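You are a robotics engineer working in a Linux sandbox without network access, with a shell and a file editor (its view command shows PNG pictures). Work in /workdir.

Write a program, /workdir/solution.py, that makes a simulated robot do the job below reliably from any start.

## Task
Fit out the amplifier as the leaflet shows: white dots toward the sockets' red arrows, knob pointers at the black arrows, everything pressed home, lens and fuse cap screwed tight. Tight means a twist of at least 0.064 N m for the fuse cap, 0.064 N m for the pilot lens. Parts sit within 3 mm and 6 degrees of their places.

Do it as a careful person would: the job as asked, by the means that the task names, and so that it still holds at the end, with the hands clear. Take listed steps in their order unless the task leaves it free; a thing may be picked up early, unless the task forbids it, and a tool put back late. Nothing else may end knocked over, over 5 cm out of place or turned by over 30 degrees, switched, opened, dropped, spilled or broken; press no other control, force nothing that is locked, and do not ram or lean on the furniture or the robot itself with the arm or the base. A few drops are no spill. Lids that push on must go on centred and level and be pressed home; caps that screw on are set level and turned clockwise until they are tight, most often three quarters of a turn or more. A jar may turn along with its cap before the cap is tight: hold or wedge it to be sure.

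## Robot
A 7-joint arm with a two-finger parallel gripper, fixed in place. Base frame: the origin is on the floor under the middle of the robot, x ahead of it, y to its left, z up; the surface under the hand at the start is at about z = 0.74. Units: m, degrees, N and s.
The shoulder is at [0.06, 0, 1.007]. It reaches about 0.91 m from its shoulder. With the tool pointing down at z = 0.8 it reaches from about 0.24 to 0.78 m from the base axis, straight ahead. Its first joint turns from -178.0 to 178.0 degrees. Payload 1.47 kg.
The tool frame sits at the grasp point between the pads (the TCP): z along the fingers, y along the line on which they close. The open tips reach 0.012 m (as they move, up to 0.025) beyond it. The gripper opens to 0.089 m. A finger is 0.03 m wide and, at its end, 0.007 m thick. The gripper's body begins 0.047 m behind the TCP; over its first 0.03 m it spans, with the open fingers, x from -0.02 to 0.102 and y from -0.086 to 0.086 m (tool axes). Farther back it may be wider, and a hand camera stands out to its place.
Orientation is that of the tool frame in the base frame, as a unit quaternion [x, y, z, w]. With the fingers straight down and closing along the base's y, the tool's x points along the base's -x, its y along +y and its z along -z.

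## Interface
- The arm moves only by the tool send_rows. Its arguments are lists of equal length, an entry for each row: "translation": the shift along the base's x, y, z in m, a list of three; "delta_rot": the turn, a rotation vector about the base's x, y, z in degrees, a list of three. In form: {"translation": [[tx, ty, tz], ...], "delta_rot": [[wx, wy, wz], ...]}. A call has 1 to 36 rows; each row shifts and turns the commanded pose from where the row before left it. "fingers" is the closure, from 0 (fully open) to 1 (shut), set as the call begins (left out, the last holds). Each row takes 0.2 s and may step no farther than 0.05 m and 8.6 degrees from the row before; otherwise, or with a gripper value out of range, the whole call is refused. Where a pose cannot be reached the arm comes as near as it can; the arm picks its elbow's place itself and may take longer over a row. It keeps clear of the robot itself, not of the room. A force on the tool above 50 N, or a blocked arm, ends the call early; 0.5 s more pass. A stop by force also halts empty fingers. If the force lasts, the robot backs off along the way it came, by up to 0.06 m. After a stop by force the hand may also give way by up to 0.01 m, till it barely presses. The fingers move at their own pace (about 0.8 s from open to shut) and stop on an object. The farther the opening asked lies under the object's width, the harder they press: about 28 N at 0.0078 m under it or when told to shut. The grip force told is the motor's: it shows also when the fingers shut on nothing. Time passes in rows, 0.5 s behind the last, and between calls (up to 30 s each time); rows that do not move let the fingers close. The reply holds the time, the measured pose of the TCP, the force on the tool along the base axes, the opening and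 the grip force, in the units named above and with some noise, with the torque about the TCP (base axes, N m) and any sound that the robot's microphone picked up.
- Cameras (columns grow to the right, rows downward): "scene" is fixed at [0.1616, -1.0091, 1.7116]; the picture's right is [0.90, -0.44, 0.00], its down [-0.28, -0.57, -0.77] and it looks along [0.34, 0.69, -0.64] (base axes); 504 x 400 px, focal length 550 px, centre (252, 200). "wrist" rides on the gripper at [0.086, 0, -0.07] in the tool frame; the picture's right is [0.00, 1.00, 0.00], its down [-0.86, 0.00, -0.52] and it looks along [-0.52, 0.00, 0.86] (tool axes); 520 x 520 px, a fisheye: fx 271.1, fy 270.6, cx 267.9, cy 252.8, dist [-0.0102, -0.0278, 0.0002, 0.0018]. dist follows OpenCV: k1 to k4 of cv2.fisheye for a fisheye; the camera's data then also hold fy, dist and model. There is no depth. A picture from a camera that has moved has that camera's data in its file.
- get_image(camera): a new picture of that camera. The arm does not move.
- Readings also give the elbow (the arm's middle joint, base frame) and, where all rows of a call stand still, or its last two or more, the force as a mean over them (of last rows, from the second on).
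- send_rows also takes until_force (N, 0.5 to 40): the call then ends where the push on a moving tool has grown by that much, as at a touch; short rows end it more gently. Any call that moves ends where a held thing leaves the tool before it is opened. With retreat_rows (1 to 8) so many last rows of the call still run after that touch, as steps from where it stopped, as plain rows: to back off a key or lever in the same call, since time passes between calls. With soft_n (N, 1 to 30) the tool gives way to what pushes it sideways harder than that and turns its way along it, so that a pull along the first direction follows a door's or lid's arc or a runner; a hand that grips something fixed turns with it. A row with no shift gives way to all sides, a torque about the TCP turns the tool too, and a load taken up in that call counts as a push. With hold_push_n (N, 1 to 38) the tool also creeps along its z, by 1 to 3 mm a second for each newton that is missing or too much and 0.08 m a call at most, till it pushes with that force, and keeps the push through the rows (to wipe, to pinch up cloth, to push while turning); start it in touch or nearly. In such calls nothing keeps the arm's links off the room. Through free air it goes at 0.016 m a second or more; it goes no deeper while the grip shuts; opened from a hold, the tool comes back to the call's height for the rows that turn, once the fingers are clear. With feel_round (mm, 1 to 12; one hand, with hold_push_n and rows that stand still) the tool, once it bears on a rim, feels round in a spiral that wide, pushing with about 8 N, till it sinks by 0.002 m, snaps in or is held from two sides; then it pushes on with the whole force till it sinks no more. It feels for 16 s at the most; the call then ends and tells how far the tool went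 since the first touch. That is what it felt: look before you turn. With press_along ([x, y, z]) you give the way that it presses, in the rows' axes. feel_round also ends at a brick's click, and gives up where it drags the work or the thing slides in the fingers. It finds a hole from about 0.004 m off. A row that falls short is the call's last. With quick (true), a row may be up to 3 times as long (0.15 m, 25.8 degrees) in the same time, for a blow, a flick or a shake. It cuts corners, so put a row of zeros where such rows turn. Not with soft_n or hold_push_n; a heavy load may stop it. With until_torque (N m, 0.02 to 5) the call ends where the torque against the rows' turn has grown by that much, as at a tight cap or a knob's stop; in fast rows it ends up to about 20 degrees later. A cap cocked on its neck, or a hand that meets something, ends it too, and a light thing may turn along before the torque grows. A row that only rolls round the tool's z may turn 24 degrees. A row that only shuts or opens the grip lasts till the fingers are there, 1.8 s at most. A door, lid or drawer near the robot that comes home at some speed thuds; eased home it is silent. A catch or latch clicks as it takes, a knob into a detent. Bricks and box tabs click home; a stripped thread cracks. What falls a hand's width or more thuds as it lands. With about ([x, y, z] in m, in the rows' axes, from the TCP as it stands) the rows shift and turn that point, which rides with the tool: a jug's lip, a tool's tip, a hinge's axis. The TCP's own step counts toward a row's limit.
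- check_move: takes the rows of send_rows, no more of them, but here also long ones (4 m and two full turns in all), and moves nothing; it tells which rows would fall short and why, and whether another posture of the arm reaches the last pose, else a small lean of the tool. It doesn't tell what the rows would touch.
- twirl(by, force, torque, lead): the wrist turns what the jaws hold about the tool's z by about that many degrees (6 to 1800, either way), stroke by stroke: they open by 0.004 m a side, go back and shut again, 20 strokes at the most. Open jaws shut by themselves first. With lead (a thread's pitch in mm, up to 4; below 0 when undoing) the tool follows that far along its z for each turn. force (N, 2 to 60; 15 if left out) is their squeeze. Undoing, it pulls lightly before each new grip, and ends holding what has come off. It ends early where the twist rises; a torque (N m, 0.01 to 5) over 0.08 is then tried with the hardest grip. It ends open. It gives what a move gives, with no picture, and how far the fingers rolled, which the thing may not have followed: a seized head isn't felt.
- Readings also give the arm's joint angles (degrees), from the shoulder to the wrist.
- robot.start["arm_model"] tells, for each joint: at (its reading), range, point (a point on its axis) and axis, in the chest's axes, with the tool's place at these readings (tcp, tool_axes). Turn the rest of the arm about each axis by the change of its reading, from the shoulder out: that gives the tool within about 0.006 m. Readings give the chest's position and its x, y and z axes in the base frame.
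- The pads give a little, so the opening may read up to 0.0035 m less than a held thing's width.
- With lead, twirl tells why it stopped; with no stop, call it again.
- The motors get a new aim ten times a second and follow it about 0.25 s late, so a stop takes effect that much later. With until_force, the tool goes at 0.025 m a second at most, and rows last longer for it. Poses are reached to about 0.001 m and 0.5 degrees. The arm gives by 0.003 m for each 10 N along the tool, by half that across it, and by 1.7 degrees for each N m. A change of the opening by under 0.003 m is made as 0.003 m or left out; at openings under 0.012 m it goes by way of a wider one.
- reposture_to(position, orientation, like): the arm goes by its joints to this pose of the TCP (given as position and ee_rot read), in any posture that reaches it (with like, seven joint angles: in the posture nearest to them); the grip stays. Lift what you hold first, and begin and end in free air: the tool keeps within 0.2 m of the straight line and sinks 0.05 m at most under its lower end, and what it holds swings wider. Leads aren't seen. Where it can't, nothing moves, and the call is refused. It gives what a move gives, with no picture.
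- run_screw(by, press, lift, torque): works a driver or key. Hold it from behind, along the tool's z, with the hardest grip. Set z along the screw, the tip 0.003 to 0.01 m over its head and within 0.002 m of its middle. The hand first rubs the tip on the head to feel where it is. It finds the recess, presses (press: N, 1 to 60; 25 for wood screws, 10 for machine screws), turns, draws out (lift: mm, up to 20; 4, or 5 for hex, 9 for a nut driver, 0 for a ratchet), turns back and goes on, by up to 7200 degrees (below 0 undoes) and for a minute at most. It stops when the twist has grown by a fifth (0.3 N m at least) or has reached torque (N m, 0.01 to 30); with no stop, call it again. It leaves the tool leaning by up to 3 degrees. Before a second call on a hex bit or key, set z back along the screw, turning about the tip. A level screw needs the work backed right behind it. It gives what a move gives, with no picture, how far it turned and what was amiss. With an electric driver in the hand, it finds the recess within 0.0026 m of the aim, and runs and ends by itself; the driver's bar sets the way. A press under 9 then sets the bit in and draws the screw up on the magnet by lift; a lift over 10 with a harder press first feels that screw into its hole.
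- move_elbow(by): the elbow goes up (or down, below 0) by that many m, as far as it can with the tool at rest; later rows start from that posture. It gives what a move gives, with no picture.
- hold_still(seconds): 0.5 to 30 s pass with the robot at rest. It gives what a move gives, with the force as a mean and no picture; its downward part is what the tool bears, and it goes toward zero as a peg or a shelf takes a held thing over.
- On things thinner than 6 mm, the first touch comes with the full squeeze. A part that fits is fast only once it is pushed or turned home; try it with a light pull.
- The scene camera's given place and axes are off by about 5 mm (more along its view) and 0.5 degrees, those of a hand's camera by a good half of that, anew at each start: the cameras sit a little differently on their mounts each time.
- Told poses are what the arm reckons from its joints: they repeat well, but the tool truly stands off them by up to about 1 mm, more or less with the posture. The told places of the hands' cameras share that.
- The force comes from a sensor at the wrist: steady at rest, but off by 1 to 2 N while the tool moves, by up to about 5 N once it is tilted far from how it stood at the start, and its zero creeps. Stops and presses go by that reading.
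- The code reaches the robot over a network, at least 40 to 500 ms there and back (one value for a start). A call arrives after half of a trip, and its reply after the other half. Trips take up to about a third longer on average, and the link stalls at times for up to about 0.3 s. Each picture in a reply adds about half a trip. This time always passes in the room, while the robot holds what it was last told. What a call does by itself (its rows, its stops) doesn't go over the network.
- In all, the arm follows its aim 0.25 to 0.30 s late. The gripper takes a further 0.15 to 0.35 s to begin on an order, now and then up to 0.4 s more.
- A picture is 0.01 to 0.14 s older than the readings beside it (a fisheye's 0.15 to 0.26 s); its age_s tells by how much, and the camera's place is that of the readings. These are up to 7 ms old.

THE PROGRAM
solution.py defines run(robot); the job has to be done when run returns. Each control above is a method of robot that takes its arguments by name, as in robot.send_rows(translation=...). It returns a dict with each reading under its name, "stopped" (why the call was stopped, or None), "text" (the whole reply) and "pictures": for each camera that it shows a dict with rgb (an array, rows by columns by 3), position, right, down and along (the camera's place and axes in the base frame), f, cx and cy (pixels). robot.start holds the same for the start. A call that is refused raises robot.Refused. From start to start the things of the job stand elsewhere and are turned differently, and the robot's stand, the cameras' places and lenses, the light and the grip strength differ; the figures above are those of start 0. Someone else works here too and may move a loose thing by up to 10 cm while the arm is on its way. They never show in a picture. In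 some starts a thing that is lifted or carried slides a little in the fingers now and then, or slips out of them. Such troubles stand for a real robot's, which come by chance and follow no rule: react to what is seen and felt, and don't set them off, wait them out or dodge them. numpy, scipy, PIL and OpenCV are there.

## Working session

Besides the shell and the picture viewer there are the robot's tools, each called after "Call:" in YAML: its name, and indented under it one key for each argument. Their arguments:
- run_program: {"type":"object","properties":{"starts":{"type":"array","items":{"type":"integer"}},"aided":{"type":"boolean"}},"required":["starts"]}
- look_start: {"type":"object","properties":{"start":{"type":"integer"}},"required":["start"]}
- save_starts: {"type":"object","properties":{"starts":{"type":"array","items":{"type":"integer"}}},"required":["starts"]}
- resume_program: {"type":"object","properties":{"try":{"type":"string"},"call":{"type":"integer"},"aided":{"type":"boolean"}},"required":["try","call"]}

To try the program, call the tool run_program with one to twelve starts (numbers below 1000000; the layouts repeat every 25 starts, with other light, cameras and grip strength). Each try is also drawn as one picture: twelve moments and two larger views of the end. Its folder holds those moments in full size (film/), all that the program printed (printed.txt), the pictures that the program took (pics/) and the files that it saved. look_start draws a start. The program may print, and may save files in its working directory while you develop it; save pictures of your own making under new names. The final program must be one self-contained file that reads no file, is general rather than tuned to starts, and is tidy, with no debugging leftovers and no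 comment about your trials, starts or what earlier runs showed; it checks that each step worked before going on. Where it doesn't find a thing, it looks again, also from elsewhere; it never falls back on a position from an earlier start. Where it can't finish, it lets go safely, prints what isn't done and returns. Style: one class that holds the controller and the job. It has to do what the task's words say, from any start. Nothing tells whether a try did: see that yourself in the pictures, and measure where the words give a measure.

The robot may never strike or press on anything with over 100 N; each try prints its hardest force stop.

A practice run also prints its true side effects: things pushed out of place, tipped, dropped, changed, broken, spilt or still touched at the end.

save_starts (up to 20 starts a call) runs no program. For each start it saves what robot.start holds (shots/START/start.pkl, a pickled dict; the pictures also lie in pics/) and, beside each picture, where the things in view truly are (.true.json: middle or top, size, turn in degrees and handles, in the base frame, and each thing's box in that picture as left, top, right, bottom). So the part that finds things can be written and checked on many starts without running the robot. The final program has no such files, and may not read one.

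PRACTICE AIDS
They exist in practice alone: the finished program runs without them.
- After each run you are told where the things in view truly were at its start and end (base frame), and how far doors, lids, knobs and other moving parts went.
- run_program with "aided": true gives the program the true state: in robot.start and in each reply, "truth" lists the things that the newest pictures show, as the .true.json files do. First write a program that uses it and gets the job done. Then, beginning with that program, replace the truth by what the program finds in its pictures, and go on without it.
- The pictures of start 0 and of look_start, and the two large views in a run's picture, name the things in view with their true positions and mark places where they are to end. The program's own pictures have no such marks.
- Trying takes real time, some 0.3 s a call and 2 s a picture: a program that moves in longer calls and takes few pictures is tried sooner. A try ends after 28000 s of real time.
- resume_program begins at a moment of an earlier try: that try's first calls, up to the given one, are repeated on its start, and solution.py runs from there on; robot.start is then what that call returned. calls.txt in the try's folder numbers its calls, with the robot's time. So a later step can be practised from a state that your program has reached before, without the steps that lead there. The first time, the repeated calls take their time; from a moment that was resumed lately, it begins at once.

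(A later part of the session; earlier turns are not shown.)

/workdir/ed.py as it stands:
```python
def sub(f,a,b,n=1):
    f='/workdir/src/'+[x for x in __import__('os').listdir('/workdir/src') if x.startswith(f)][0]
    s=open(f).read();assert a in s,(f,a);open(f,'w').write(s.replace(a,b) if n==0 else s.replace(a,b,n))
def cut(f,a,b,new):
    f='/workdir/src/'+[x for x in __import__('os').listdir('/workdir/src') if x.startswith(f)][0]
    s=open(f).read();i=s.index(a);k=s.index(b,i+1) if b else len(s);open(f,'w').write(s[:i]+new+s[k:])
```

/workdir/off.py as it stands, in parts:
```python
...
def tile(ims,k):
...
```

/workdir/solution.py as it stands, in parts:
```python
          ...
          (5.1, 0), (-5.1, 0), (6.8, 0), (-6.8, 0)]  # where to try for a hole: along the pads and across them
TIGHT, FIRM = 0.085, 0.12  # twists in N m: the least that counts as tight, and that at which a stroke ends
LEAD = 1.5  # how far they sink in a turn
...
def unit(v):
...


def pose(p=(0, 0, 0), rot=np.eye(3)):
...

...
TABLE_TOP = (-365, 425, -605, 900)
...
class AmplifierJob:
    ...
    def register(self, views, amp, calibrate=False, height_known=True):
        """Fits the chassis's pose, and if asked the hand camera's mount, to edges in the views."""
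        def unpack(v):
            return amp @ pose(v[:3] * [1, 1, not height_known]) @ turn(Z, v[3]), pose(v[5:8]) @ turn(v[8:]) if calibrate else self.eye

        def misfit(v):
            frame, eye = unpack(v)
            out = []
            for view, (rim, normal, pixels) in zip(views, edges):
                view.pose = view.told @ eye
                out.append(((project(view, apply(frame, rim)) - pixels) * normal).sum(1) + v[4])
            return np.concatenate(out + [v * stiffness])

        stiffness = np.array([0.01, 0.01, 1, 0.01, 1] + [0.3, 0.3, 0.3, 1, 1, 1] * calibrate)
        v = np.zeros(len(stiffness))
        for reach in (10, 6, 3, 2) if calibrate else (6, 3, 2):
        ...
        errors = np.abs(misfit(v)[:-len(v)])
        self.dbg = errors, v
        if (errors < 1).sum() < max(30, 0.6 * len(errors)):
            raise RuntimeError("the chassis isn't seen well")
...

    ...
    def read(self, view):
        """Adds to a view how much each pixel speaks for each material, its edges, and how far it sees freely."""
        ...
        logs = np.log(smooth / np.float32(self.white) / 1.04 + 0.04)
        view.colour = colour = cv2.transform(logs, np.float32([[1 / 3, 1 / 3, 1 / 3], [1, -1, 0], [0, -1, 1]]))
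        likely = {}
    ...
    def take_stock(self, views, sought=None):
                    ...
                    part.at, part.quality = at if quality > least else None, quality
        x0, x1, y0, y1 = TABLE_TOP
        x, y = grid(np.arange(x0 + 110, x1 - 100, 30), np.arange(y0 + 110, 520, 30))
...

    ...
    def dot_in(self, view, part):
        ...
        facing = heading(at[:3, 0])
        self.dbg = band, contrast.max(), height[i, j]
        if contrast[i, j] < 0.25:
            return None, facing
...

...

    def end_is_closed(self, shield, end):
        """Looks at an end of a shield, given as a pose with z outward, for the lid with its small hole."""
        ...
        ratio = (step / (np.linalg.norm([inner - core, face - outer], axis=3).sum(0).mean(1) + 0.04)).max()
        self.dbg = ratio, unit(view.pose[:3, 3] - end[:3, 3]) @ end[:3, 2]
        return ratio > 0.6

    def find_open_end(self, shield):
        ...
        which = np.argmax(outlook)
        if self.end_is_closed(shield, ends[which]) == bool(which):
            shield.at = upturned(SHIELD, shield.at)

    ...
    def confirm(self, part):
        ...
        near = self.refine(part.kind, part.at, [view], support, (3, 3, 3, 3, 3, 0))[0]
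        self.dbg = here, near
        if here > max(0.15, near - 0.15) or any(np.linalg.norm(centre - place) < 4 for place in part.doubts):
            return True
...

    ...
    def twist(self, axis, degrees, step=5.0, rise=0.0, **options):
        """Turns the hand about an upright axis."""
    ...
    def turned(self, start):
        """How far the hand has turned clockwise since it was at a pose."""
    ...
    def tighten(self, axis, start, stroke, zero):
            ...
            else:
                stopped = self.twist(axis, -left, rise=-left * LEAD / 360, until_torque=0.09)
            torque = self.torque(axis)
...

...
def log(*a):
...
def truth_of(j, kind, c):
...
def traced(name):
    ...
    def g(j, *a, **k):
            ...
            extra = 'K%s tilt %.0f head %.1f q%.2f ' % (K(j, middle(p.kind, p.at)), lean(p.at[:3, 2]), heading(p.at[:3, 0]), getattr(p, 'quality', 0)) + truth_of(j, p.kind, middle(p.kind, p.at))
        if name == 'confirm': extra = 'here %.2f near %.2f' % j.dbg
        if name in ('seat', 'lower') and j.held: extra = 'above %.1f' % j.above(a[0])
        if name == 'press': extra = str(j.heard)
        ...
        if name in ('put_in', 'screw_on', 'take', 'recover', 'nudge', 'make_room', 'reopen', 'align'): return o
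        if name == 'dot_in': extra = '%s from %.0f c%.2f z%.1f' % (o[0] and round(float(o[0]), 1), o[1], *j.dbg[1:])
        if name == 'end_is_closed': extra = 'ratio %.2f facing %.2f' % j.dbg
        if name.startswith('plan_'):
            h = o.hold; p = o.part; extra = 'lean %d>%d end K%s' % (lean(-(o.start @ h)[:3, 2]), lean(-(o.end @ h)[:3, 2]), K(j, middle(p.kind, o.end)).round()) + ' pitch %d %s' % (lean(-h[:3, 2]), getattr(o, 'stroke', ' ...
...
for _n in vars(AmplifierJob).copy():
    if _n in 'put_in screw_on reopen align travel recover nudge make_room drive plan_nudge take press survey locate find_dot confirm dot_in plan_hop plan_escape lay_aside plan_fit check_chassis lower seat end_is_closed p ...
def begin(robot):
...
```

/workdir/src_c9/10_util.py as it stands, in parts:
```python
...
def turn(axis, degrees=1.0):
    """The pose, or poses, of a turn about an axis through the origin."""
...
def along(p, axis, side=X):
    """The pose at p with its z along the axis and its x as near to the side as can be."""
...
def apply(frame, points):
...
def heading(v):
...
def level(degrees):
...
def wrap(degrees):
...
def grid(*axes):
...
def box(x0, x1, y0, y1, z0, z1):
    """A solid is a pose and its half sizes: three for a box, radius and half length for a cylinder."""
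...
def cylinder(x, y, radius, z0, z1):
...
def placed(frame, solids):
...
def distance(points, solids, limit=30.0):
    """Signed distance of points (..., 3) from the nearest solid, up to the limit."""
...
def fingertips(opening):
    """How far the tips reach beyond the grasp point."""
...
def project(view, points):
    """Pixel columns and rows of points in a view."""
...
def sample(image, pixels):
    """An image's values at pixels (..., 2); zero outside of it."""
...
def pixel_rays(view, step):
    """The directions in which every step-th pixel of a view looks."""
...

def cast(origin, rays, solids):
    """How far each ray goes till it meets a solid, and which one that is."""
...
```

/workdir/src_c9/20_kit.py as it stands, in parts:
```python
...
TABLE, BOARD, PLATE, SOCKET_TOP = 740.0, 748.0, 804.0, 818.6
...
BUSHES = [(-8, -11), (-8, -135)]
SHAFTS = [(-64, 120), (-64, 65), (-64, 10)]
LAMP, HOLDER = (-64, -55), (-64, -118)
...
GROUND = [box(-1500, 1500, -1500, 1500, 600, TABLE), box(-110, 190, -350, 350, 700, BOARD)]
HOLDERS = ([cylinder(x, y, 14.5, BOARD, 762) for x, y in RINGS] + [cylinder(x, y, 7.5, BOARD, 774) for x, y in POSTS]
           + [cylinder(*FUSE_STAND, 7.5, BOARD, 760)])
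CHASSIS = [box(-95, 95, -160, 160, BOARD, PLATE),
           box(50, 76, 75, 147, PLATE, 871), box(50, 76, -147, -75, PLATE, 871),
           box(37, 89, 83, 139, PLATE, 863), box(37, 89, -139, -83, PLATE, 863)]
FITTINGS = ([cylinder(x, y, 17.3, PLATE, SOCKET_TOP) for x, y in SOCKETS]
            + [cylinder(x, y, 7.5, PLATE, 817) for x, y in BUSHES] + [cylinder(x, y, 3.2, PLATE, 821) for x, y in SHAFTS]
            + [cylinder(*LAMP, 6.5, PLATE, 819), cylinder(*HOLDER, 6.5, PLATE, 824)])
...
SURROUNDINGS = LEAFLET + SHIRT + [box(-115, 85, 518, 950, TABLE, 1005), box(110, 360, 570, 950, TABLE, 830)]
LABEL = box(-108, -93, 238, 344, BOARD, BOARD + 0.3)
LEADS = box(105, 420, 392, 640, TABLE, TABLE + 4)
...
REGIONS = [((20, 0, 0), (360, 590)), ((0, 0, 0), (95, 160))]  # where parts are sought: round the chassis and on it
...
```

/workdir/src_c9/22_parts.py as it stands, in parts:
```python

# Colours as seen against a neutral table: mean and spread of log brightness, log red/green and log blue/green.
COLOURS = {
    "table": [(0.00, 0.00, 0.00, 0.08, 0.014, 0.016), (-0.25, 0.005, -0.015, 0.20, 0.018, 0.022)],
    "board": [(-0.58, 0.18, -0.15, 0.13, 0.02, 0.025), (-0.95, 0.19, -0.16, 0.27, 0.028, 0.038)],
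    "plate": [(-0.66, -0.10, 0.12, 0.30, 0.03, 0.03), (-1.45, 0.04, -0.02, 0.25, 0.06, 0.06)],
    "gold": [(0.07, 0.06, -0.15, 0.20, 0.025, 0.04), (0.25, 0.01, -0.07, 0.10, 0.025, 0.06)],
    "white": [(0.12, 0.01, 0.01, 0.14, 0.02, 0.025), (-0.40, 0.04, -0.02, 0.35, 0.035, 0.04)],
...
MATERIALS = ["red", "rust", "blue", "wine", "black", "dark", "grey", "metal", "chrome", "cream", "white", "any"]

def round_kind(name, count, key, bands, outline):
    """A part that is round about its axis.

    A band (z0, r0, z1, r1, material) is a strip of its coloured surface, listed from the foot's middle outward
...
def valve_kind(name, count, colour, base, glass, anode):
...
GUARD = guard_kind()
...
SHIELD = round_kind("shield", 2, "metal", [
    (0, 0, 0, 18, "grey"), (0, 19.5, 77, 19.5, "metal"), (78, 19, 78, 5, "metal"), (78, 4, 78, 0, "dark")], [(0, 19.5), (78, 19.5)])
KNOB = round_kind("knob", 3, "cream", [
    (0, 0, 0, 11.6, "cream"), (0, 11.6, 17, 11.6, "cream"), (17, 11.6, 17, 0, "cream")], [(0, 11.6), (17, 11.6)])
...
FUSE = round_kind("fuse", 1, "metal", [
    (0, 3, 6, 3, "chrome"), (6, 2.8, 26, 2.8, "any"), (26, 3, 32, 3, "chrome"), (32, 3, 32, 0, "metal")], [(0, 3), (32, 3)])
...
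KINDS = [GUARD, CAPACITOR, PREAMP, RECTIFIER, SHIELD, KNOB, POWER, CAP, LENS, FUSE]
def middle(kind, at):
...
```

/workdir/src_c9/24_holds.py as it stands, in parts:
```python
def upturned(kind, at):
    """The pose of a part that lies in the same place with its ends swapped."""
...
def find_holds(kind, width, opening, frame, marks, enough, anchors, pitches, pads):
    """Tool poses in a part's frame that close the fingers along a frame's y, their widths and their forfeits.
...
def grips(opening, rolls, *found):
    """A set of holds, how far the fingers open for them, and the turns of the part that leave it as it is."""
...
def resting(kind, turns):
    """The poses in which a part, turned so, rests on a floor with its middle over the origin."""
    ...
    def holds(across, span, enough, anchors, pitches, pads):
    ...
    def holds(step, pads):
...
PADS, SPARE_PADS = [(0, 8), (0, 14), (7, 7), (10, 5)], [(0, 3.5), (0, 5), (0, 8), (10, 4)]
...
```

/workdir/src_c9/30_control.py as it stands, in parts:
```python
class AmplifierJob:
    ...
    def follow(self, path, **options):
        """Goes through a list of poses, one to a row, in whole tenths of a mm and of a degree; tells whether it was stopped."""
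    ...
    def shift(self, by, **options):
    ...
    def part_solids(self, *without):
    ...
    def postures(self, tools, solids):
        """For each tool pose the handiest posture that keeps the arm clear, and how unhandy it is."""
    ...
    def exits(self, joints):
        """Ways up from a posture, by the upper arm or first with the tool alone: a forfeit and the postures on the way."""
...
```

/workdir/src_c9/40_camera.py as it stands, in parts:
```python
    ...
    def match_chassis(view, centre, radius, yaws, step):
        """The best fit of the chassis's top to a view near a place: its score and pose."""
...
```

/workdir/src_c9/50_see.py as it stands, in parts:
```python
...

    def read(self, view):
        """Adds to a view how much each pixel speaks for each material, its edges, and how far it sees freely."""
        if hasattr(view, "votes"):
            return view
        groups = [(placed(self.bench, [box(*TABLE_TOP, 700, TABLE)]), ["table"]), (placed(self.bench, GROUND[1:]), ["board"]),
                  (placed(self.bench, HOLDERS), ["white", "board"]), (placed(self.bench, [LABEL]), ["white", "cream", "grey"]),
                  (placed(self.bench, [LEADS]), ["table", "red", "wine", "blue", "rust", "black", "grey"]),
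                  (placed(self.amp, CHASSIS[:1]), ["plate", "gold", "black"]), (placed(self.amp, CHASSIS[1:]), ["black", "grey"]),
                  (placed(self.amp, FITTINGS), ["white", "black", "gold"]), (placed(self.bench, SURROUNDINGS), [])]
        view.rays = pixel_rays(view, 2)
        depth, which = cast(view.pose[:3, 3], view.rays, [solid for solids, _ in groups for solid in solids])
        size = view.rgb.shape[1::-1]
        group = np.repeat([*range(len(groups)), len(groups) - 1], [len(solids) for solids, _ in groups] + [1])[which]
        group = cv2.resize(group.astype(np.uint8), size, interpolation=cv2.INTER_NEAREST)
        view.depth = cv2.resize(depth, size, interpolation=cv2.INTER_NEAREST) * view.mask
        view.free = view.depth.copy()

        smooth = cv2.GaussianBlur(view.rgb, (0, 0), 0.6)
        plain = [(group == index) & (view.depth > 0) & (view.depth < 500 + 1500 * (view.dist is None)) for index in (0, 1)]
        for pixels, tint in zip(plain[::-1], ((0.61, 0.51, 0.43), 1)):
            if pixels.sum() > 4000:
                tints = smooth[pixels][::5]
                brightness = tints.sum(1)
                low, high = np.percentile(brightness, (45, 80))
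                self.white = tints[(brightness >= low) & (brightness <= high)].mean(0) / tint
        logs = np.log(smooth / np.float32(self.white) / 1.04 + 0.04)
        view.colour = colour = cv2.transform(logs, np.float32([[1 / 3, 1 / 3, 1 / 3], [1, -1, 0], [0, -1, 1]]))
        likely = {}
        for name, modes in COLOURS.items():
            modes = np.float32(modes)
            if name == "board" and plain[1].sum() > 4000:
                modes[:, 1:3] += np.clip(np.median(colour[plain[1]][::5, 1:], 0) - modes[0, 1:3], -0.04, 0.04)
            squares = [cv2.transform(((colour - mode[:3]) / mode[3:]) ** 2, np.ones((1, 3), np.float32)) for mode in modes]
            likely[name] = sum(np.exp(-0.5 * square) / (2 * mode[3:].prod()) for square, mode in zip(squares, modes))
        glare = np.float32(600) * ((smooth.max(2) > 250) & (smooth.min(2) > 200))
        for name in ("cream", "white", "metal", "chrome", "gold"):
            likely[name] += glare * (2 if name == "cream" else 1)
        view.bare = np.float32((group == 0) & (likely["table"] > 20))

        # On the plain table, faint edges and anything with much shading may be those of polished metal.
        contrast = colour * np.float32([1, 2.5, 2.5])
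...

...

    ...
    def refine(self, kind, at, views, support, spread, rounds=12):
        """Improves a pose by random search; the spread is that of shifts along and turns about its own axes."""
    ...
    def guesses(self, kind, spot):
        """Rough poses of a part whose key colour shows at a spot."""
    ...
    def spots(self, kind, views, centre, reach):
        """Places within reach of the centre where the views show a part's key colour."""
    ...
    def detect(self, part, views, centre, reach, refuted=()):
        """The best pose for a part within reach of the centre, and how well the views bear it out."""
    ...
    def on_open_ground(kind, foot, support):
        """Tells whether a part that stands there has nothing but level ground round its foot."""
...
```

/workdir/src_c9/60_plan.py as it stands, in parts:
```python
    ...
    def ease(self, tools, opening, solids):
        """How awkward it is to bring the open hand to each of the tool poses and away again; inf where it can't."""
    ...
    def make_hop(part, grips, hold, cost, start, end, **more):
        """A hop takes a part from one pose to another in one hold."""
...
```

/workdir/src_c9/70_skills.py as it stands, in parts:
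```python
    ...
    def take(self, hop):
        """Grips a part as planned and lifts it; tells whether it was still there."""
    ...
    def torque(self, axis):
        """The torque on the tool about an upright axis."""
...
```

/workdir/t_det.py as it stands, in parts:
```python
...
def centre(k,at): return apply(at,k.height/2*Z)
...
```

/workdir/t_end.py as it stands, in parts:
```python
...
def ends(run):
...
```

```bash
cd /workdir && cat > tmp/e1.py <<'EOF'
from ed import *
import re
sub('40', "        self.dbg = errors, v\n", "")
sub('55', "        self.dbg = band, contrast.max(), height[i, j]\n", "")
sub('55', "        self.dbg = ratio, unit(view.pose[:3, 3] - end[:3, 3]) @ end[:3, 2]\n", "")
sub('70', "        self.dbg = here, near\n", "")
for f in ('70_skills', '80_job'):
    s = open(f'src/{f}.py').read()
    s = ''.join(l for l in s.splitlines(True) if not re.search(r'\blog\("', l))
    open(f'src/{f}.py', 'w').write(s)
sub('50', "view.colour = colour =", "colour =")
sub('55', "def end_is_closed(self, shield, end):", "def end_is_closed(self, end):")
sub('55', "self.end_is_closed(shield, ends[which])", "self.end_is_closed(ends[which])")
sub('50', "x0, x1, y0, y1 = TABLE_TOP", "x0, x1, y0, _ = TABLE_TOP")
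sub('00', "TIGHT, FIRM = 0.085, 0.12", "TIGHT, FIRM = 0.095, 0.125")
sub('70', "self.twist(axis, -left, rise=", "self.twist(axis, -left, step=2.5, rise=")
# dev: wrappers in place of the logs
sub('dev', "        if name == 'confirm': extra = 'here %.2f near %.2f' % j.dbg\n", "        if name == 'mark_error': log('POINTER', o, truth_of(j, p.kind, p.at[:3, 3])); return o\n        if name == 'tighten': log('STROKE %.0f %.3f' % (j.turned(a[1]), o - a[3]), j.reading['force']); j.firm = o if o - a[3] > TIGHT else None; return o\n        if name == 'torque':\n            if getattr(j, 'firm', None) is not None: log('TIGHT %.3f' % (j.firm - o)); j.firm = None\n            return o\n")
sub('dev', "'%s from %.0f c%.2f z%.1f' % (o[0] and round(float(o[0]), 1), o[1], *j.dbg[1:])", "'%s from %.0f' % (o[0] and round(float(o[0]), 1), o[1])")
sub('dev', "        if name == 'end_is_closed': extra = 'ratio %.2f facing %.2f' % j.dbg\n", "")
sub('dev', "'put_in screw_on reopen align travel", "'put_in screw_on reopen align mark_error tighten torque travel")
EOF
PYTHONPATH=. python tmp/e1.py && sh build.sh && python lint.py | grep -v "unused local"; awk 'length>120' solution.py | wc -l; awk 'length>125' solution.py | wc -l; awk 'length>130 {print FNR": "$0}' solution.py; cat build.sh; python -m pyflakes --version; python -m pycodestyle --version
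```

```text
1979 solution.py
unused globals ['run']
unused methods ['__init__', 'work'] attrs []
long lines [368, 589, 1285, 1387, 1477, 1488]
69
34
368:              (anode[0], 6, anode[1], 6, "grey"), (shoulder, radius - 1, top - 2, crown + 1, "grey"), (top - 2, crown + 1, top, 0, "grey")]
369:     return round_kind(name, count, colour, bands, [(0, 4), (3, 4), (3, 10), (base[0], 10), (base[0], 15.3), (base[1], 15.3)] + glass)
422:     (0, 0, 0, 18, "grey"), (0, 19.5, 77, 19.5, "metal"), (78, 19, 78, 5, "metal"), (78, 4, 78, 0, "dark")], [(0, 19.5), (78, 19.5)])
500:     kind.usual = grips(opening, turn(Z, np.arange(0, 360, 15)), holds(width, barrel, enough, anchors, np.arange(0, 181, 15), pads))
589:         return self.follow(pose(self.aim[:3, 3] + np.outer(shares, shift), turn(rotation, shares)[:, :3, :3] @ self.aim[:3, :3]), **options)
808:             return amp @ pose(v[:3] * [1, 1, not height_known]) @ turn(Z, v[3]), pose(v[5:8]) @ turn(v[8:]) if calibrate else self.eye
854:         for y, sight, spin in ((60, (0.4, 0, -1), 140), (-60, (0.4, 0, -1), -140), (-60, (0, 0.4, -1), -70), (60, (0, -0.4, -1), 70)):
981:             forfeit = 6 * np.maximum(-gaps.min(1) - 0.7, 0) + 2 * np.abs(np.minimum(low, high)) + 0.5 * np.abs(np.maximum(low, high))
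1034:             yaw, tilt, slide = grid(np.arange(0, 360, 20), (30, 90, 135, 165)[:2 if kind is KNOB else 4], (kind.height / 2 - key,))
1211:                 quality, at = max((self.detect(part, views, apply(self.bench, centre), reach, refuted) for centre, reach in REGIONS),
1245:         band = sample(view.rgb / np.float32(self.white), project(view, apply(at, 15.5 * level(angle) + height[..., None] * Z))).min(2)
1285:         circles = np.array([2.4, 4.5, 7.2, 9.5])[:, None, None] * level(np.arange(0.0, 360, 15)) + np.stack([x, y, 0 * x], -1)[:, None, None]
1387:         cost = np.abs(reach - 470) + np.linalg.norm(spots - self.amp[:3, 3] - PLATE * Z, axis=1) / 3 - distance(spots + 10 * Z, solids, 90)
1466:         return self.make_hop(part, grips, hold, total.min(), starts[take[:, hold].argmin() if kind is SHIELD else roll], ends[roll],
1477:         options += [([centre - (kind.height / 2 + 13) * way - 5 * Z], (run + 6) * way, run * way) for way in (axis, -axis) for run in (20, 45)]
1486:             hands = along((0, 0, 0), -(turn(Z, azimuth) @ turn(Y, slant))[:, :3, 2], side) @ turn(Z, roll) @ pose(-fingertips(0) * Z)
1488:             cost = np.max([self.ease(pose(share * shift) @ tools, 0, solids) for share in (0, 0.5, 1)], 0) + np.tile(slant, len(tips)) / 10
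1596:         """Lowers the held part into its place; while it lands higher than the rim height, pushes or tries again a little aside."""
1660:         return self.follow(pose(axis + np.outer(rise * shares, Z)) @ turn(Z, degrees * shares) @ pose(-axis) @ self.aim, **options)
#!/bin/sh
# build.sh [experiment file]: without one, the clean program
if [ -n "$1" ]; then cat src/[0-8]*.py src/dev.py "$1" > solution.py; else cat src/[0-9]*.py > solution.py; fi
python3 -m py_compile solution.py && wc -l solution.py
python3.13: No module named pyflakes
python3.13: No module named pycodestyle
```

```bash
cd /workdir && for f in src/[0-9]*.py; do awk -v f=${f:4:2} 'length>120 {print f":"FNR": "$0}' $f; done
```

```text
00:17: PROBES = [(1.7, 0), (-1.7, 0), (0, 1.4), (0, -1.4), (3.4, 0), (-3.4, 0), (1.7, 1.4), (-1.7, -1.4), (1.7, -1.4), (-1.7, 1.4),
10:175:     finger += [(x, inner + 10, tip - 44, 8) for x in (-8, 8)] + [(0, inner + 18, tip - 49, 10), (0, inner + 26, tip - 59, 10)]
20:23:             + [cylinder(x, y, 7.5, PLATE, 817) for x, y in BUSHES] + [cylinder(x, y, 3.2, PLATE, 821) for x, y in SHAFTS]
22:63:     bands = [(4, 9, base[0] - 1, 9, "any"), (base[0], 10, base[0], 15.3, colour), (base[0], 15.3, base[1], 15.3, colour),
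22:64:              (anode[0], 6, anode[1], 6, "grey"), (shoulder, radius - 1, top - 2, crown + 1, "grey"), (top - 2, crown + 1, top, 0, "grey")]
22:65:     return round_kind(name, count, colour, bands, [(0, 4), (3, 4), (3, 10), (base[0], 10), (base[0], 15.3), (base[1], 15.3)] + glass)
22:75:     kind = round_kind("shield", 0, "dark", [(0, 19.5, 77, 19.5, "any"), (78, 19, 78, 7.5, "metal"), (78, 5, 78, 0, "dark")],
22:101:     solids = [cylinder(x, 0, 4, 0, 99) for x in (-62, 62)] + [box(-68, 68, -22, 22, 98, 101), box(-52, 52, -22, 22, 50, 99)]
22:103:         (x, y, z) for y in (-22, 22) for z, end in ((50, 52), (67, 52), (84, 52), (101, 68)) for x in np.linspace(-end, end, 9)]
22:110: RECTIFIER = valve_kind("rectifier", 1, "rust", (12, 32), [(32, 15), (50, 18.5), (82, 18.5), (88, 17.5), (99, 8)], (40, 81))
22:118:     (0, 0, 0, 18, "grey"), (0, 19.5, 77, 19.5, "metal"), (78, 19, 78, 5, "metal"), (78, 4, 78, 0, "dark")], [(0, 19.5), (78, 19.5)])
22:128:     (0, 3, 6, 3, "chrome"), (6, 2.8, 26, 2.8, "any"), (26, 3, 32, 3, "chrome"), (32, 3, 32, 0, "metal")], [(0, 3), (32, 3)])
24:56:     kind.usual = grips(opening, turn(Z, np.arange(0, 360, 15)), holds(width, barrel, enough, anchors, np.arange(0, 181, 15), pads))
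24:70:                            [(x, 0, z) for x in np.arange(-40, 41, 4 * step) for z in (76, 88)], np.arange(-120, 121, 15), pads)
24:73:                            [(x, 0, z) for x in np.arange(-30, 31, 3 * step) for z in (-18, 18)], np.arange(0, 360, 15), pads)
24:77:     legs = [find_holds(kind, 8, 24, pose(62 * X) @ turn(Z, roll), np.outer(np.arange(99), Z), 24, np.outer((16, 25, 32), Z),
24:80:     kind.rests = resting(kind, (turn(Z, np.arange(0, 360, 30))[:, None] @ np.array([turn(X, 90), turn(Y, 90)])).reshape(-1, 4, 4))
30:15:         self.parts = [SimpleNamespace(kind=kind, at=None, last=None, quality=0.0, fitted=False, nudges=[], failed=[], doubts=[])
30:52:         return self.follow(pose(self.aim[:3, 3] + np.outer(shares, shift), turn(rotation, shares)[:, :3, :3] @ self.aim[:3, :3]), **options)
30:55:         """Goes through a list of poses, one to a row, in whole tenths of a mm and of a degree; tells whether it was stopped."""
30:108:         """Ways up from a posture, by the upper arm or first with the tool alone: a forfeit and the postures on the way."""
30:120:         ways = [(max(a, b) + 0.3 * (a + b), up + down[::-1] + [goal]) for a, up in self.exits(start) for b, down in arrivals]
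30:132:         """One move by the joints, in halves where it would stray from the straight line; tells whether the arm took it."""
40:87:         rim = [(x, y, PLATE - 0.3, side, 0, 0) for x, side in ((x0, -1), (x1, 1)) for y in np.linspace(y0 + 6, y1 - 6, 40)]
40:88:         rim += [(x, y, PLATE - 0.3, 0, side, 0) for y, side in ((y0, -1), (y1, 1)) for x in np.linspace(x0 + 5, x1 - 5, 12)]
40:89:         rim += [(*((x, y, SOCKET_TOP) + 16.35 * out), *out) for x, y in SOCKETS for out in level(np.arange(-150.0, 151, 15))]
40:111:             return amp @ pose(v[:3] * [1, 1, not height_known]) @ turn(Z, v[3]), pose(v[5:8]) @ turn(v[8:]) if calibrate else self.eye
40:157:         for y, sight, spin in ((60, (0.4, 0, -1), 140), (-60, (0.4, 0, -1), -140), (-60, (0, 0.4, -1), -70), (60, (0, -0.4, -1), 70)):
50:7:         groups = [(placed(self.bench, [box(*TABLE_TOP, 700, TABLE)]), ["table"]), (placed(self.bench, GROUND[1:]), ["board"]),
50:8:                   (placed(self.bench, HOLDERS), ["white", "board"]), (placed(self.bench, [LABEL]), ["white", "cream", "grey"]),
50:10:                   (placed(self.amp, CHASSIS[:1]), ["plate", "gold", "black"]), (placed(self.amp, CHASSIS[1:]), ["black", "grey"]),
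50:21:         plain = [(group == index) & (view.depth > 0) & (view.depth < 500 + 1500 * (view.dist is None)) for index in (0, 1)]
50:35:             squares = [cv2.transform(((colour - mode[:3]) / mode[3:]) ** 2, np.ones((1, 3), np.float32)) for mode in modes]
50:55:         votes = np.array([likely[name] / (likely[name] + behind * (1 - shiny * (name == "metal")) + 5 * (name != "any")) - 0.3
50:67:             view.free = np.minimum(view.depth, cv2.resize(depth, view.depth.shape[::-1], interpolation=cv2.INTER_NEAREST))
50:118:             forfeit = 6 * np.maximum(-gaps.min(1) - 0.7, 0) + 2 * np.abs(np.minimum(low, high)) + 0.5 * np.abs(np.maximum(low, high))
50:169:             yaw, tilt, slide = grid(np.arange(0, 360, 12), (90,), (-16, -8, 0, 8, 16) if kind.key in ("blue", "metal") else (0,))
50:171:             yaw, tilt, slide = grid(np.arange(0, 360, 20), (30, 90, 135, 165)[:2 if kind is KNOB else 4], (kind.height / 2 - key,))
50:207:         for poses in [self.guesses(kind, spot) for spot in self.spots(kind, views, centre, reach)] + [at[None] for at in likely]:
50:219:         fits = [(*self.refine(kind, at, near, support, spread, 8), near) for score, at, near in rough[:12] if score > -1]
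50:220:         fits.sort(key=lambda fit: distance(middle(kind, fit[1])[None], placed(self.bench, GROUND[1:]), 200)[0] / 1200 - fit[0])
50:250:             plumb = self.refine(kind, upturned(kind, plumb) if on_head else plumb, views, support, [1.5, 1.5, 0, 0, 0, 0])
50:253:             if plumb[0] > score - (0.2 if self.on_open_ground(kind, foot, support) else 0.07) and rim.max() < foot[2] + 1:
50:275:         """Looks over the bench for the loose parts but the sought one, and for bare places on the table; gives the views."""
50:293:             rated = [(self.refine(kind, at, near, None, (1, 1, 0, 0, 0, 0), 4)[0], kind) for kind in KINDS if kind.keyed]
55:34:                 quality, at = max((self.detect(part, views, apply(self.bench, centre), reach, refuted) for centre, reach in REGIONS),
55:55:                 if np.linalg.norm(centre - middle(part.kind, part.at)) < 50 + other.kind.height / 2 + part.kind.height / 2:
55:68:         band = sample(view.rgb / np.float32(self.white), project(view, apply(at, 15.5 * level(angle) + height[..., None] * Z))).min(2)
55:88:         """Looks round a standing valve and turns its pose so that x points to its white dot; tells whether it was seen."""
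55:108:         circles = np.array([2.4, 4.5, 7.2, 9.5])[:, None, None] * level(np.arange(0.0, 360, 15)) + np.stack([x, y, 0 * x], -1)[:, None, None]
55:110:         core, inner, outer, face = np.moveaxis(logs @ np.transpose([[1 / 3, 1 / 3, 1 / 3], [3, -3, 0], [0, -3, 3]]), 1, 0)
55:145:         """Turns the pose of a knob that stands on either end so that x is its pointer, or that it stands on its head."""
55:156:             rough = self.match_chassis(view, self.amp[:2, 3], 120, heading(self.amp[:, 0]) + np.arange(-20, 21, 2), 2)[1]
60:48:         cost = np.abs(reach - 470) + np.linalg.norm(spots - self.amp[:3, 3] - PLATE * Z, axis=1) / 3 - distance(spots + 10 * Z, solids, 90)
60:85:         return self.make_hop(part, grips, hold, total[hold], starts[take[:, hold].argmin()], np.concatenate([goals, rests])[end],
60:127:         return self.make_hop(part, grips, hold, total.min(), starts[take[:, hold].argmin() if kind is SHIELD else roll], ends[roll],
60:131:         """The best way for the shut fingers to roll a lying part aside or to push it lengthways: a tool pose and a shift."""
60:138:         options += [([centre - (kind.height / 2 + 13) * way - 5 * Z], (run + 6) * way, run * way) for way in (axis, -axis) for run in (20, 45)]
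60:141:         upper, tried = skin[skin[:, 2] > centre[2] - 4], [way for place, way in part.nudges if np.linalg.norm(place - centre) < 8]
60:147:             hands = along((0, 0, 0), -(turn(Z, azimuth) @ turn(Y, slant))[:, :3, 2], side) @ turn(Z, roll) @ pose(-fingertips(0) * Z)
60:149:             cost = np.max([self.ease(pose(share * shift) @ tools, 0, solids) for share in (0, 0.5, 1)], 0) + np.tile(slant, len(tips)) / 10
60:158:         """Poses away from a shunned part in which a part can stand and be taken from above, and a surcharge on each hold."""
70:77:         """Lowers the held part into its place; while it lands higher than the rim height, pushes or tries again a little aside."""
70:141:         return self.follow(pose(axis + np.outer(rise * shares, Z)) @ turn(Z, degrees * shares) @ pose(-axis) @ self.aim, **options)
80:36:         gaps = [distance(apply(other.at, other.kind.skin), placed(part.at, part.kind.solids), 99).min() for other in others]
80:83:             return 0 if unclear else wrap(dot - wanted)  # the socket's key lets a valve in only about the right way round
80:90:         """Turns a valve or a knob that sits loosely in its place till its mark is right; it was let go at that tool pose."""
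80:127:             if torque - zero > TIGHT and torque - self.torque(axis) > TIGHT:  # the sensor's zero shifts as the hand turns
80:150:                  + [(GUARD, pose((*np.mean(BUSHES, 0), 803)) @ turn(Z, 90), 50, 9), (FUSE, pose((*HOLDER, 806)), 19, 12),
```

```bash
cd /workdir && rm -rf tmp/src_pre && cp -r src tmp/src_pre && cat > tmp/e1.py <<'EOF'
import os
R = {}
def rep(f, a, new, b=None): R.setdefault(f, []).append((a, b or a, new))
rep('00', 17, '''# Where to try for a hole: so far along the pads and across them.
PROBES = [(1.7, 0), (-1.7, 0), (0, 1.4), (0, -1.4), (3.4, 0), (-3.4, 0), (1.7, 1.4), (-1.7, -1.4), (1.7, -1.4),
          (-1.7, 1.4), (5.1, 0), (-5.1, 0), (6.8, 0), (-6.8, 0)]''', 18)
rep('10', 175, '''    finger += [(x, inner + 10, tip - 44, 8) for x in (-8, 8)]
    finger += [(0, inner + 18, tip - 49, 10), (0, inner + 26, tip - 59, 10)]''')
rep('20', 23, '''            + [cylinder(x, y, 7.5, PLATE, 817) for x, y in BUSHES]
            + [cylinder(x, y, 3.2, PLATE, 821) for x, y in SHAFTS]''')
rep('22', 62, '''    """A valve: a base of some colour between two heights, the outline of its glass, and the heights of its anode."""
    (low, high), (shoulder, radius), (top, crown) = base, *glass[-2:]
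    bands = [(4, 9, low - 1, 9, "any"), (low, 10, low, 15.3, colour), (low, 15.3, high, 15.3, colour),
             (anode[0], 6, anode[1], 6, "grey"), (shoulder, radius - 1, top - 2, crown + 1, "grey"),
             (top - 2, crown + 1, top, 0, "grey")]
    return round_kind(name, count, colour, bands, [(0, 4), (3, 4), (3, 10), (low, 10), (low, 15.3), (high, 15.3)] + glass)''', 65)
rep('22', 75, '''    bands = [(0, 19.5, 77, 19.5, "any"), (78, 19, 78, 7.5, "metal"), (78, 5, 78, 0, "dark")]
    kind = round_kind("shield", 0, "dark", bands, [(0, 19.5), (78, 19.5)])''', 76)
rep('22', 101, '''    solids = [cylinder(x, 0, 4, 0, 99) for x in (-62, 62)]
    solids += [box(-68, 68, -22, 22, 98, 101), box(-52, 52, -22, 22, 50, 99)]
    skin = [(x, 0, z) for x in (-62, 62) for z in range(0, 99, 11)]
    skin += [(x, y, z) for y in (-22, 22) for z, end in ((50, 52), (67, 52), (84, 52), (101, 68))
             for x in np.linspace(-end, end, 9)]''', 103)
rep('22', 110, '''RECTIFIER = valve_kind("rectifier", 1, "rust", (12, 32),
                       [(32, 15), (50, 18.5), (82, 18.5), (88, 17.5), (99, 8)], (40, 81))''')
rep('22', 118, '''    (0, 0, 0, 18, "grey"), (0, 19.5, 77, 19.5, "metal"), (78, 19, 78, 5, "metal"), (78, 4, 78, 0, "dark")],
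    [(0, 19.5), (78, 19.5)])''')
rep('22', 128, '''    (0, 3, 6, 3, "chrome"), (6, 2.8, 26, 2.8, "any"), (26, 3, 32, 3, "chrome"), (32, 3, 32, 0, "metal")],
    [(0, 3), (32, 3)])''')
rep('24', 56, '''    kind.usual = grips(opening, turn(Z, np.arange(0, 360, 15)),
                       holds(width, barrel, enough, anchors, np.arange(0, 181, 15), pads))''')
rep('24', 69, '''        anchors = [(x, 0, z) for x in np.arange(-40, 41, 4 * step) for z in (76, 88)]
        sides = find_holds(kind, 44, 60, np.eye(4), np.stack([x, 0 * x, z], -1), 20,
                           anchors, np.arange(-120, 121, 15), pads)''', 70)
rep('24', 72, '''        anchors = [(x, 0, z) for x in np.arange(-30, 31, 3 * step) for z in (-18, 18)]
        rails = find_holds(kind, 51, 60, pose((0, 0, 75.5)) @ turn(X, 90), np.stack([x, 0 * x, z], -1), 19,
                           anchors, np.arange(0, 360, 15), pads)''', 73)
rep('24', 77, '''    legs = [find_holds(kind, 8, 24, pose(62 * X) @ turn(Z, roll), np.outer(np.arange(99), Z), 24,
                       np.outer((16, 25, 32), Z), np.arange(30, 151, 15), PADS[:2]) for roll in range(0, 360, 20)]''', 78)
rep('24', 80, '''    lying = turn(Z, np.arange(0, 360, 30))[:, None] @ np.array([turn(X, 90), turn(Y, 90)])
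    kind.rests = resting(kind, lying.reshape(-1, 4, 4))''')
rep('30', 15, '''        self.parts = [SimpleNamespace(kind=kind, at=None, last=None, quality=0.0, fitted=False,
                                      nudges=[], failed=[], doubts=[]) for kind in KINDS for _ in range(kind.count)]''', 16)
rep('30', 52, '''        path = pose(self.aim[:3, 3] + np.outer(shares, shift), turn(rotation, shares)[:, :3, :3] @ self.aim[:3, :3])
        return self.follow(path, **options)''')
rep('30', 55, '''        """Goes through a list of poses, one to a row; tells whether the call was stopped on the way."""''')
rep('30', 108, '''        """Ways up from a posture, by the upper arm or first with the tool alone: a forfeit and the postures."""''')
rep('30', 120, '''        ways = [(max(a, b) + 0.3 * (a + b), up + down[::-1] + [goal])
                for a, up in self.exits(start) for b, down in arrivals]''')
rep('30', 132, '''        """One move by the joints, in halves where it would stray from the straight line; tells whether it was made."""''')
rep('40', 87, '''        z = PLATE - 0.3
        rim = [(x, y, z, side, 0, 0) for x, side in ((x0, -1), (x1, 1)) for y in np.linspace(y0 + 6, y1 - 6, 40)]
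        rim += [(x, y, z, 0, side, 0) for y, side in ((y0, -1), (y1, 1)) for x in np.linspace(x0 + 5, x1 - 5, 12)]
        rim += [(*((x, y, SOCKET_TOP) + 16.35 * out), *out)
                for x, y in SOCKETS for out in level(np.arange(-150.0, 151, 15))]''', 89)
rep('40', 111, '''            frame = amp @ pose(v[:3] * [1, 1, not height_known]) @ turn(Z, v[3])
            return frame, pose(v[5:8]) @ turn(v[8:]) if calibrate else self.eye''')
rep('40', 157, '''        for y, sight, spin in ((60, (0.4, 0, -1), 140), (-60, (0.4, 0, -1), -140),
                               (-60, (0, 0.4, -1), -70), (60, (0, -0.4, -1), 70)):''')
rep('50', 118, '''            forfeit = (6 * np.maximum(-gaps.min(1) - 0.7, 0)
                       + 2 * np.abs(np.minimum(low, high)) + 0.5 * np.abs(np.maximum(low, high)))''')
rep('50', 169, '''            slides = (-16, -8, 0, 8, 16) if kind.key in ("blue", "metal") else (0,)
            yaw, tilt, slide = grid(np.arange(0, 360, 12), (90,), slides)''')
rep('50', 171, '''            tilts = (30, 90) if kind is KNOB else (30, 90, 135, 165)
            yaw, tilt, slide = grid(np.arange(0, 360, 20), tilts, (kind.height / 2 - key,))''')
rep('50', 207, '''        guesses = [self.guesses(kind, spot) for spot in self.spots(kind, views, centre, reach)]
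        for poses in guesses + [at[None] for at in likely]:''')
rep('50', 219, '''        fits = [(*self.refine(kind, at, near, support, spread, 8), near)
                for score, at, near in rough[:12] if score > -1]
        board = placed(self.bench, GROUND[1:])
        fits.sort(key=lambda fit: distance(middle(kind, fit[1])[None], board, 200)[0] / 1200 - fit[0])''', 220)
rep('50', 250, '''            plumb = upturned(kind, plumb) if on_head else plumb
            plumb_score, plumb = self.refine(kind, plumb, views, support, [1.5, 1.5, 0, 0, 0, 0])
            foot[:2] = plumb[:2, 3]
            rim = self.ground(foot + (kind.radius - 2) * level(np.arange(0.0, 360, 30)))
            allowance = 0.2 if self.on_open_ground(kind, foot, support) else 0.07
            if plumb_score > score - allowance and rim.max() < foot[2] + 1:
                return plumb_score, plumb''', 254)
rep('50', 275, '''        """Looks over the bench and takes stock of what lies there, but for the sought part; gives the views."""''')
rep('50', 293, '''            rated = [(self.refine(kind, at, near, None, (1, 1, 0, 0, 0, 0), 4)[0], kind)
                     for kind in KINDS if kind.keyed]''')
rep('55', 34, '''                fits = [self.detect(part, views, apply(self.bench, centre), reach, refuted) for centre, reach in REGIONS]
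                quality, at = max(fits, key=lambda fit: fit[0])''', 35)
rep('55', 55, '''                reach = 50 + (other.kind.height + part.kind.height) / 2
                if np.linalg.norm(centre - middle(part.kind, part.at)) < reach:''')
rep('55', 68, '''        pixels = project(view, apply(at, 15.5 * level(angle) + height[..., None] * Z))
        band = sample(view.rgb / np.float32(self.white), pixels).min(2)''')
rep('55', 88, '''        """Looks round a standing valve and turns its pose so that x points to its dot; tells whether that was seen."""''')
rep('55', 108, '''        circles = np.array([2.4, 4.5, 7.2, 9.5])[:, None, None] * level(np.arange(0.0, 360, 15))
        circles = circles + np.stack([x, y, 0 * x], -1)[:, None, None]''')
rep('55', 110, '''        core, inner, outer, face = np.moveaxis(logs @ TO_COLOUR.T * [1, 3, 3], 1, 0)''')
rep('55', 145, '''        """Turns the pose of a standing knob so that x is its pointer; with no pointer on top it stands on its head."""''')
rep('55', 156, '''            yaws = heading(self.amp[:, 0]) + np.arange(-20, 21, 2)
            rough = self.match_chassis(view, self.amp[:2, 3], 120, yaws, 2)[1]''')
rep('60', 48, '''        way = np.linalg.norm(spots - self.amp[:3, 3] - PLATE * Z, axis=1)
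        cost = np.abs(reach - 470) + way / 3 - distance(spots + 10 * Z, solids, 90)''')
rep('60', 85, '''        return self.make_hop(part, grips, hold, total[hold], starts[take[:, hold].argmin()],
                             np.concatenate([goals, rests])[end], final=end < len(goals))''', 86)
rep('60', 127, '''        start = starts[take[:, hold].argmin() if kind is SHIELD else roll]
        return self.make_hop(part, grips, hold, total.min(), start, ends[roll], final=True, least=put.min())''', 128)
rep('60', 131, '''        """The best way for the shut fingers to roll a lying part or push it lengthways: a tool pose and a shift."""''')
rep('60', 138, '''        options += [([centre - (kind.height / 2 + 13) * way - 5 * Z], (run + 6) * way, run * way)
                    for way in (axis, -axis) for run in (20, 45)]''')
rep('60', 141, '''        upper = skin[skin[:, 2] > centre[2] - 4]
        tried = [way for place, way in part.nudges if np.linalg.norm(place - centre) < 8]''')
rep('60', 147, '''            hands = along((0, 0, 0), -(turn(Z, azimuth) @ turn(Y, slant))[:, :3, 2], side) @ turn(Z, roll)
            tools = (pose(tips)[:, None] @ hands @ pose(-fingertips(0) * Z)).reshape(-1, 4, 4)
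            cost = np.max([self.ease(pose(share * shift) @ tools, 0, solids) for share in (0, 0.5, 1)], 0)
            cost += np.tile(slant, len(tips)) / 10''', 149)
rep('60', 158, '''        """Poses, away from a shunned part, in which a part can stand in the open, and a surcharge on each hold."""''')
rep('70', 77, '''        """Lowers the held part into its place; while it lands above the rim height, pushes or tries a little aside."""''')
rep('70', 141, '''        path = pose(axis + np.outer(rise * shares, Z)) @ turn(Z, degrees * shares) @ pose(-axis) @ self.aim
        return self.follow(path, **options)''')
rep('80', 36, '''        body = placed(part.at, part.kind.solids)
        gaps = [distance(apply(other.at, other.kind.skin), body, 99).min() for other in others]''')
rep('80', 82, '''            if dot is None or abs(wrap(dot - facing)) > 40:
                return 0  # with no clear sight of the dot, the socket's key vouches for the valve that it let in
            return wrap(dot - wanted)''', 83)
rep('80', 90, '''        """Turns a valve or a knob that was let go at a tool pose, and sits loosely, till its mark is right."""''')
rep('80', 127, '''            # The sensor's zero shifts as the hand turns, so the twist is measured against the open hand again.
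            if torque - zero > TIGHT and torque - self.torque(axis) > TIGHT:''')
rep('80', 150, '''                 + [(GUARD, pose((*np.mean(BUSHES, 0), 803)) @ turn(Z, 90), 50, 9),
                    (FUSE, pose((*HOLDER, 806)), 19, 12),''')
rep('50', 3, '''    def read(self, view):
        """Adds to a view how much each pixel speaks for each material, its edges, and how far it sees freely."""
        if hasattr(view, "votes"):
            return view
        ground = self.backdrop(view)
        smooth = cv2.GaussianBlur(view.rgb, (0, 0), 0.6)
        near = (view.depth > 0) & (view.depth < (2000 if view.dist is None else 500))
        table, board = ground == 0, ground == 1
        for pixels, tint in ((board & near, (0.61, 0.51, 0.43)), (table & near, 1)):
            if pixels.sum() > 4000:
                tints = smooth[pixels][::5]
                brightness = tints.sum(1)
                low, high = np.percentile(brightness, (45, 80))
                self.white = tints[(brightness >= low) & (brightness <= high)].mean(0) / tint
        colour = cv2.transform(np.log(smooth / np.float32(self.white) / 1.04 + 0.04), TO_COLOUR)
        likely = likelihoods(colour, board & near, (smooth.max(2) > 250) & (smooth.min(2) > 200))
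        view.bare = np.float32(table & (likely["table"] > 20))

        # On the plain table, faint edges and anything with much shading may be those of polished metal.
        contrast = colour * np.float32([1, 2.5, 2.5])
        dx, dy = (cv2.Sobel(contrast, cv2.CV_32F, *order, scale=0.125) for order in ((1, 0), (0, 1)))
        gain = cv2.blur(np.float32(1 + 1.65 * table), (3, 3))
        view.slopes = np.dstack([(dx * dx).sum(2), 2 * (dx * dy).sum(2), (dy * dy).sum(2), gain])
        shading = np.hypot(*(cv2.GaussianBlur(slope[..., 0], (0, 0), 1.2) for slope in (dx, dy)))
        dull = 1 - table * (1 - 1 / (1 + (cv2.GaussianBlur(shading, (0, 0), 2) / 0.018) ** 4))

        behind = np.zeros(ground.shape, np.float32)
        for index, (_, _, names) in enumerate(BACKDROPS):
            region = cv2.dilate((ground == index).astype(np.uint8), np.ones((5, 5)))
            behind = np.maximum(behind, region * np.max([likely[name] for name in names], 0))
        view.votes = np.float32([
            likely[name] / (likely[name] + behind * (dull if name == "metal" else 1) + 5 * (name != "any")) - 0.3
            for name in MATERIALS])
        unknown = ground == len(BACKDROPS)  # against an unknown backdrop only the vivid colours tell anything
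        view.votes[:3, unknown], view.votes[3:, unknown] = np.maximum(view.votes[:3, unknown], 0), 0
        return view

    def backdrop(self, view):
        """Adds to a view how far each pixel sees into the empty kit; tells which of the backdrops it shows there."""
        groups = [placed(self.amp if on_chassis else self.bench, solids) for on_chassis, solids, _ in BACKDROPS]
        groups.append(placed(self.bench, SURROUNDINGS))
        view.rays = pixel_rays(view, 2)
        depth, which = cast(view.pose[:3, 3], view.rays, [solid for solids in groups for solid in solids])
        group = np.repeat([*range(len(groups)), len(BACKDROPS)], [len(solids) for solids in groups] + [1])[which]
        view.free = view.depth = enlarge(depth, view) * view.mask
        return enlarge(group.astype(np.uint8), view)

    def hide(self, views, part):
        """Keeps the pixels that show other parts from counting for this one, unless it is well in front of them."""
        solids = self.part_solids(part)
        for view in views:
            depth = cast(view.pose[:3, 3], self.read(view).rays, solids)[0]
            view.free = np.minimum(view.depth, enlarge(depth, view) - 28)''', 67)
for f, items in R.items():
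    path = 'src/' + [x for x in os.listdir('src') if x.startswith(f)][0]
    L = open(path).read().split('\n')
    for a, b, new in sorted(items, reverse=True): L[a - 1:b] = new.split('\n')
    open(path, 'w').write('\n'.join(L))
from ed import *
sub('10', "def cast(origin", '''def enlarge(image, view):
    """An image brought to the size of a view's picture."""
    return cv2.resize(image, view.rgb.shape[1::-1], interpolation=cv2.INTER_NEAREST)


def cast(origin''')
sub('22', "\n\ndef round_kind(", '''TO_COLOUR = np.float32([[1 / 3, 1 / 3, 1 / 3], [1, -1, 0], [0, -1, 1]])
# What may lie behind a part: whether it goes with the chassis, its solids and its colours. Table and board come first.
BACKDROPS = [(False, [box(*TABLE_TOP, 700, TABLE)], ["table"]), (False, GROUND[1:], ["board"]),
             (False, HOLDERS, ["white", "board"]), (False, [LABEL], ["white", "cream", "grey"]),
             (False, [LEADS], ["table", "red", "wine", "blue", "rust", "black", "grey"]),
             (True, CHASSIS[:1], ["plate", "gold", "black"]), (True, CHASSIS[1:], ["black", "grey"]),
             (True, FITTINGS, ["white", "black", "gold"])]


def likelihoods(colour, board, glare):
    """How likely each pixel's colour is for each material, given the pixels that show the board and those of glare."""
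    likely = {"any": 10.0}
    for name, modes in COLOURS.items():
        modes = np.float32(modes)
        if name == "board" and board.sum() > 4000:
            modes[:, 1:3] += np.clip(np.median(colour[board][::5, 1:], 0) - modes[0, 1:3], -0.04, 0.04)
        squares = [cv2.transform(((colour - mode[:3]) / mode[3:]) ** 2, np.ones((1, 3), np.float32)) for mode in modes]
        likely[name] = sum(np.exp(-0.5 * square) / (2 * mode[3:].prod()) for square, mode in zip(squares, modes))
    for name in ("cream", "white", "metal", "chrome", "gold"):
        likely[name] += np.float32(1200 if name == "cream" else 600) * glare
    return likely


def round_kind(''')
sub('22', "\n# Colours as seen", "\n# ---------------------------------------------------------------------------------- the parts' looks\n\n# Colours as seen")
EOF
PYTHONPATH=. python tmp/e1.py && sh build.sh && python lint.py | grep -v "unused local"; for f in src/[0-9]*.py; do awk -v f=${f:4:2} 'length>120 {print f":"FNR": "$0}' $f; done; cat off.py | head -20; diff <(sed -n 55,80p tmp/src_pre/22_parts.py) <(sed -n 78,104p src/22_parts.py)
```

```text
2037 solution.py
unused globals ['run']
unused methods ['__init__', 'work'] attrs []
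long lines []
22:90:     return round_kind(name, count, colour, bands, [(0, 4), (3, 4), (3, 10), (low, 10), (low, 15.3), (high, 15.3)] + glass)
55:34:                 fits = [self.detect(part, views, apply(self.bench, centre), reach, refuted) for centre, reach in REGIONS]
import glob,sys,pickle,json,time,os
exec(''.join(open(f).read() for f in sorted(glob.glob('/workdir/src/[0-8]*.py'))))
np.set_printoptions(precision=1,suppress=True,linewidth=200)
cv2.setNumThreads(1)
class Fake:
    class Refused(Exception): pass
    def __init__(s,start): s.start=start
def load_views(run):
    out=[]
    with open(run+'/views.pkl','rb') as f:
        while True:
            try: out.append(pickle.load(f))
            except EOFError: return out
def tile(ims,k):
    h=max(i.shape[0] for i in ims);w=max(i.shape[1] for i in ims)
    ims=[np.pad(i,((0,h-i.shape[0]),(0,w-i.shape[1]),(0,0))) for i in ims]
    while len(ims)%k: ims=ims+[np.zeros_like(ims[0])]
    return np.vstack([np.hstack(ims[i:i+k]) for i in range(0,len(ims),k)])
def label(im,t,y=14):
    im=np.ascontiguousarray(np.clip(im,0,255).astype(np.uint8));cv2.putText(im,str(t),(3,y),0,0.45,(255,255,0),1);return im
8,11c8,13
<     (shoulder, radius), (top, crown) = glass[-2:]
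<     bands = [(4, 9, base[0] - 1, 9, "any"), (base[0], 10, base[0], 15.3, colour), (base[0], 15.3, base[1], 15.3, colour),
<              (anode[0], 6, anode[1], 6, "grey"), (shoulder, radius - 1, top - 2, crown + 1, "grey"), (top - 2, crown + 1, top, 0, "grey")]
<     return round_kind(name, count, colour, bands, [(0, 4), (3, 4), (3, 10), (base[0], 10), (base[0], 15.3), (base[1], 15.3)] + glass)
---
>     """A valve: a base of some colour between two heights, the outline of its glass, and the heights of its anode."""
>     (low, high), (shoulder, radius), (top, crown) = base, *glass[-2:]
>     bands = [(4, 9, low - 1, 9, "any"), (low, 10, low, 15.3, colour), (low, 15.3, high, 15.3, colour),
>              (anode[0], 6, anode[1], 6, "grey"), (shoulder, radius - 1, top - 2, crown + 1, "grey"),
>              (top - 2, crown + 1, top, 0, "grey")]
>     return round_kind(name, count, colour, bands, [(0, 4), (3, 4), (3, 10), (low, 10), (low, 15.3), (high, 15.3)] + glass)
21,22c23,24
<     kind = round_kind("shield", 0, "dark", [(0, 19.5, 77, 19.5, "any"), (78, 19, 78, 7.5, "metal"), (78, 5, 78, 0, "dark")],
<                       [(0, 19.5), (78, 19.5)])
---
>     bands = [(0, 19.5, 77, 19.5, "any"), (78, 19, 78, 7.5, "metal"), (78, 5, 78, 0, "dark")]
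>     kind = round_kind("shield", 0, "dark", bands, [(0, 19.5), (78, 19.5)])
26d27
<     kind.edges, kind.show = np.vstack([kind.edges[kind.edges[:, 2] > 40], hole]), 78
```

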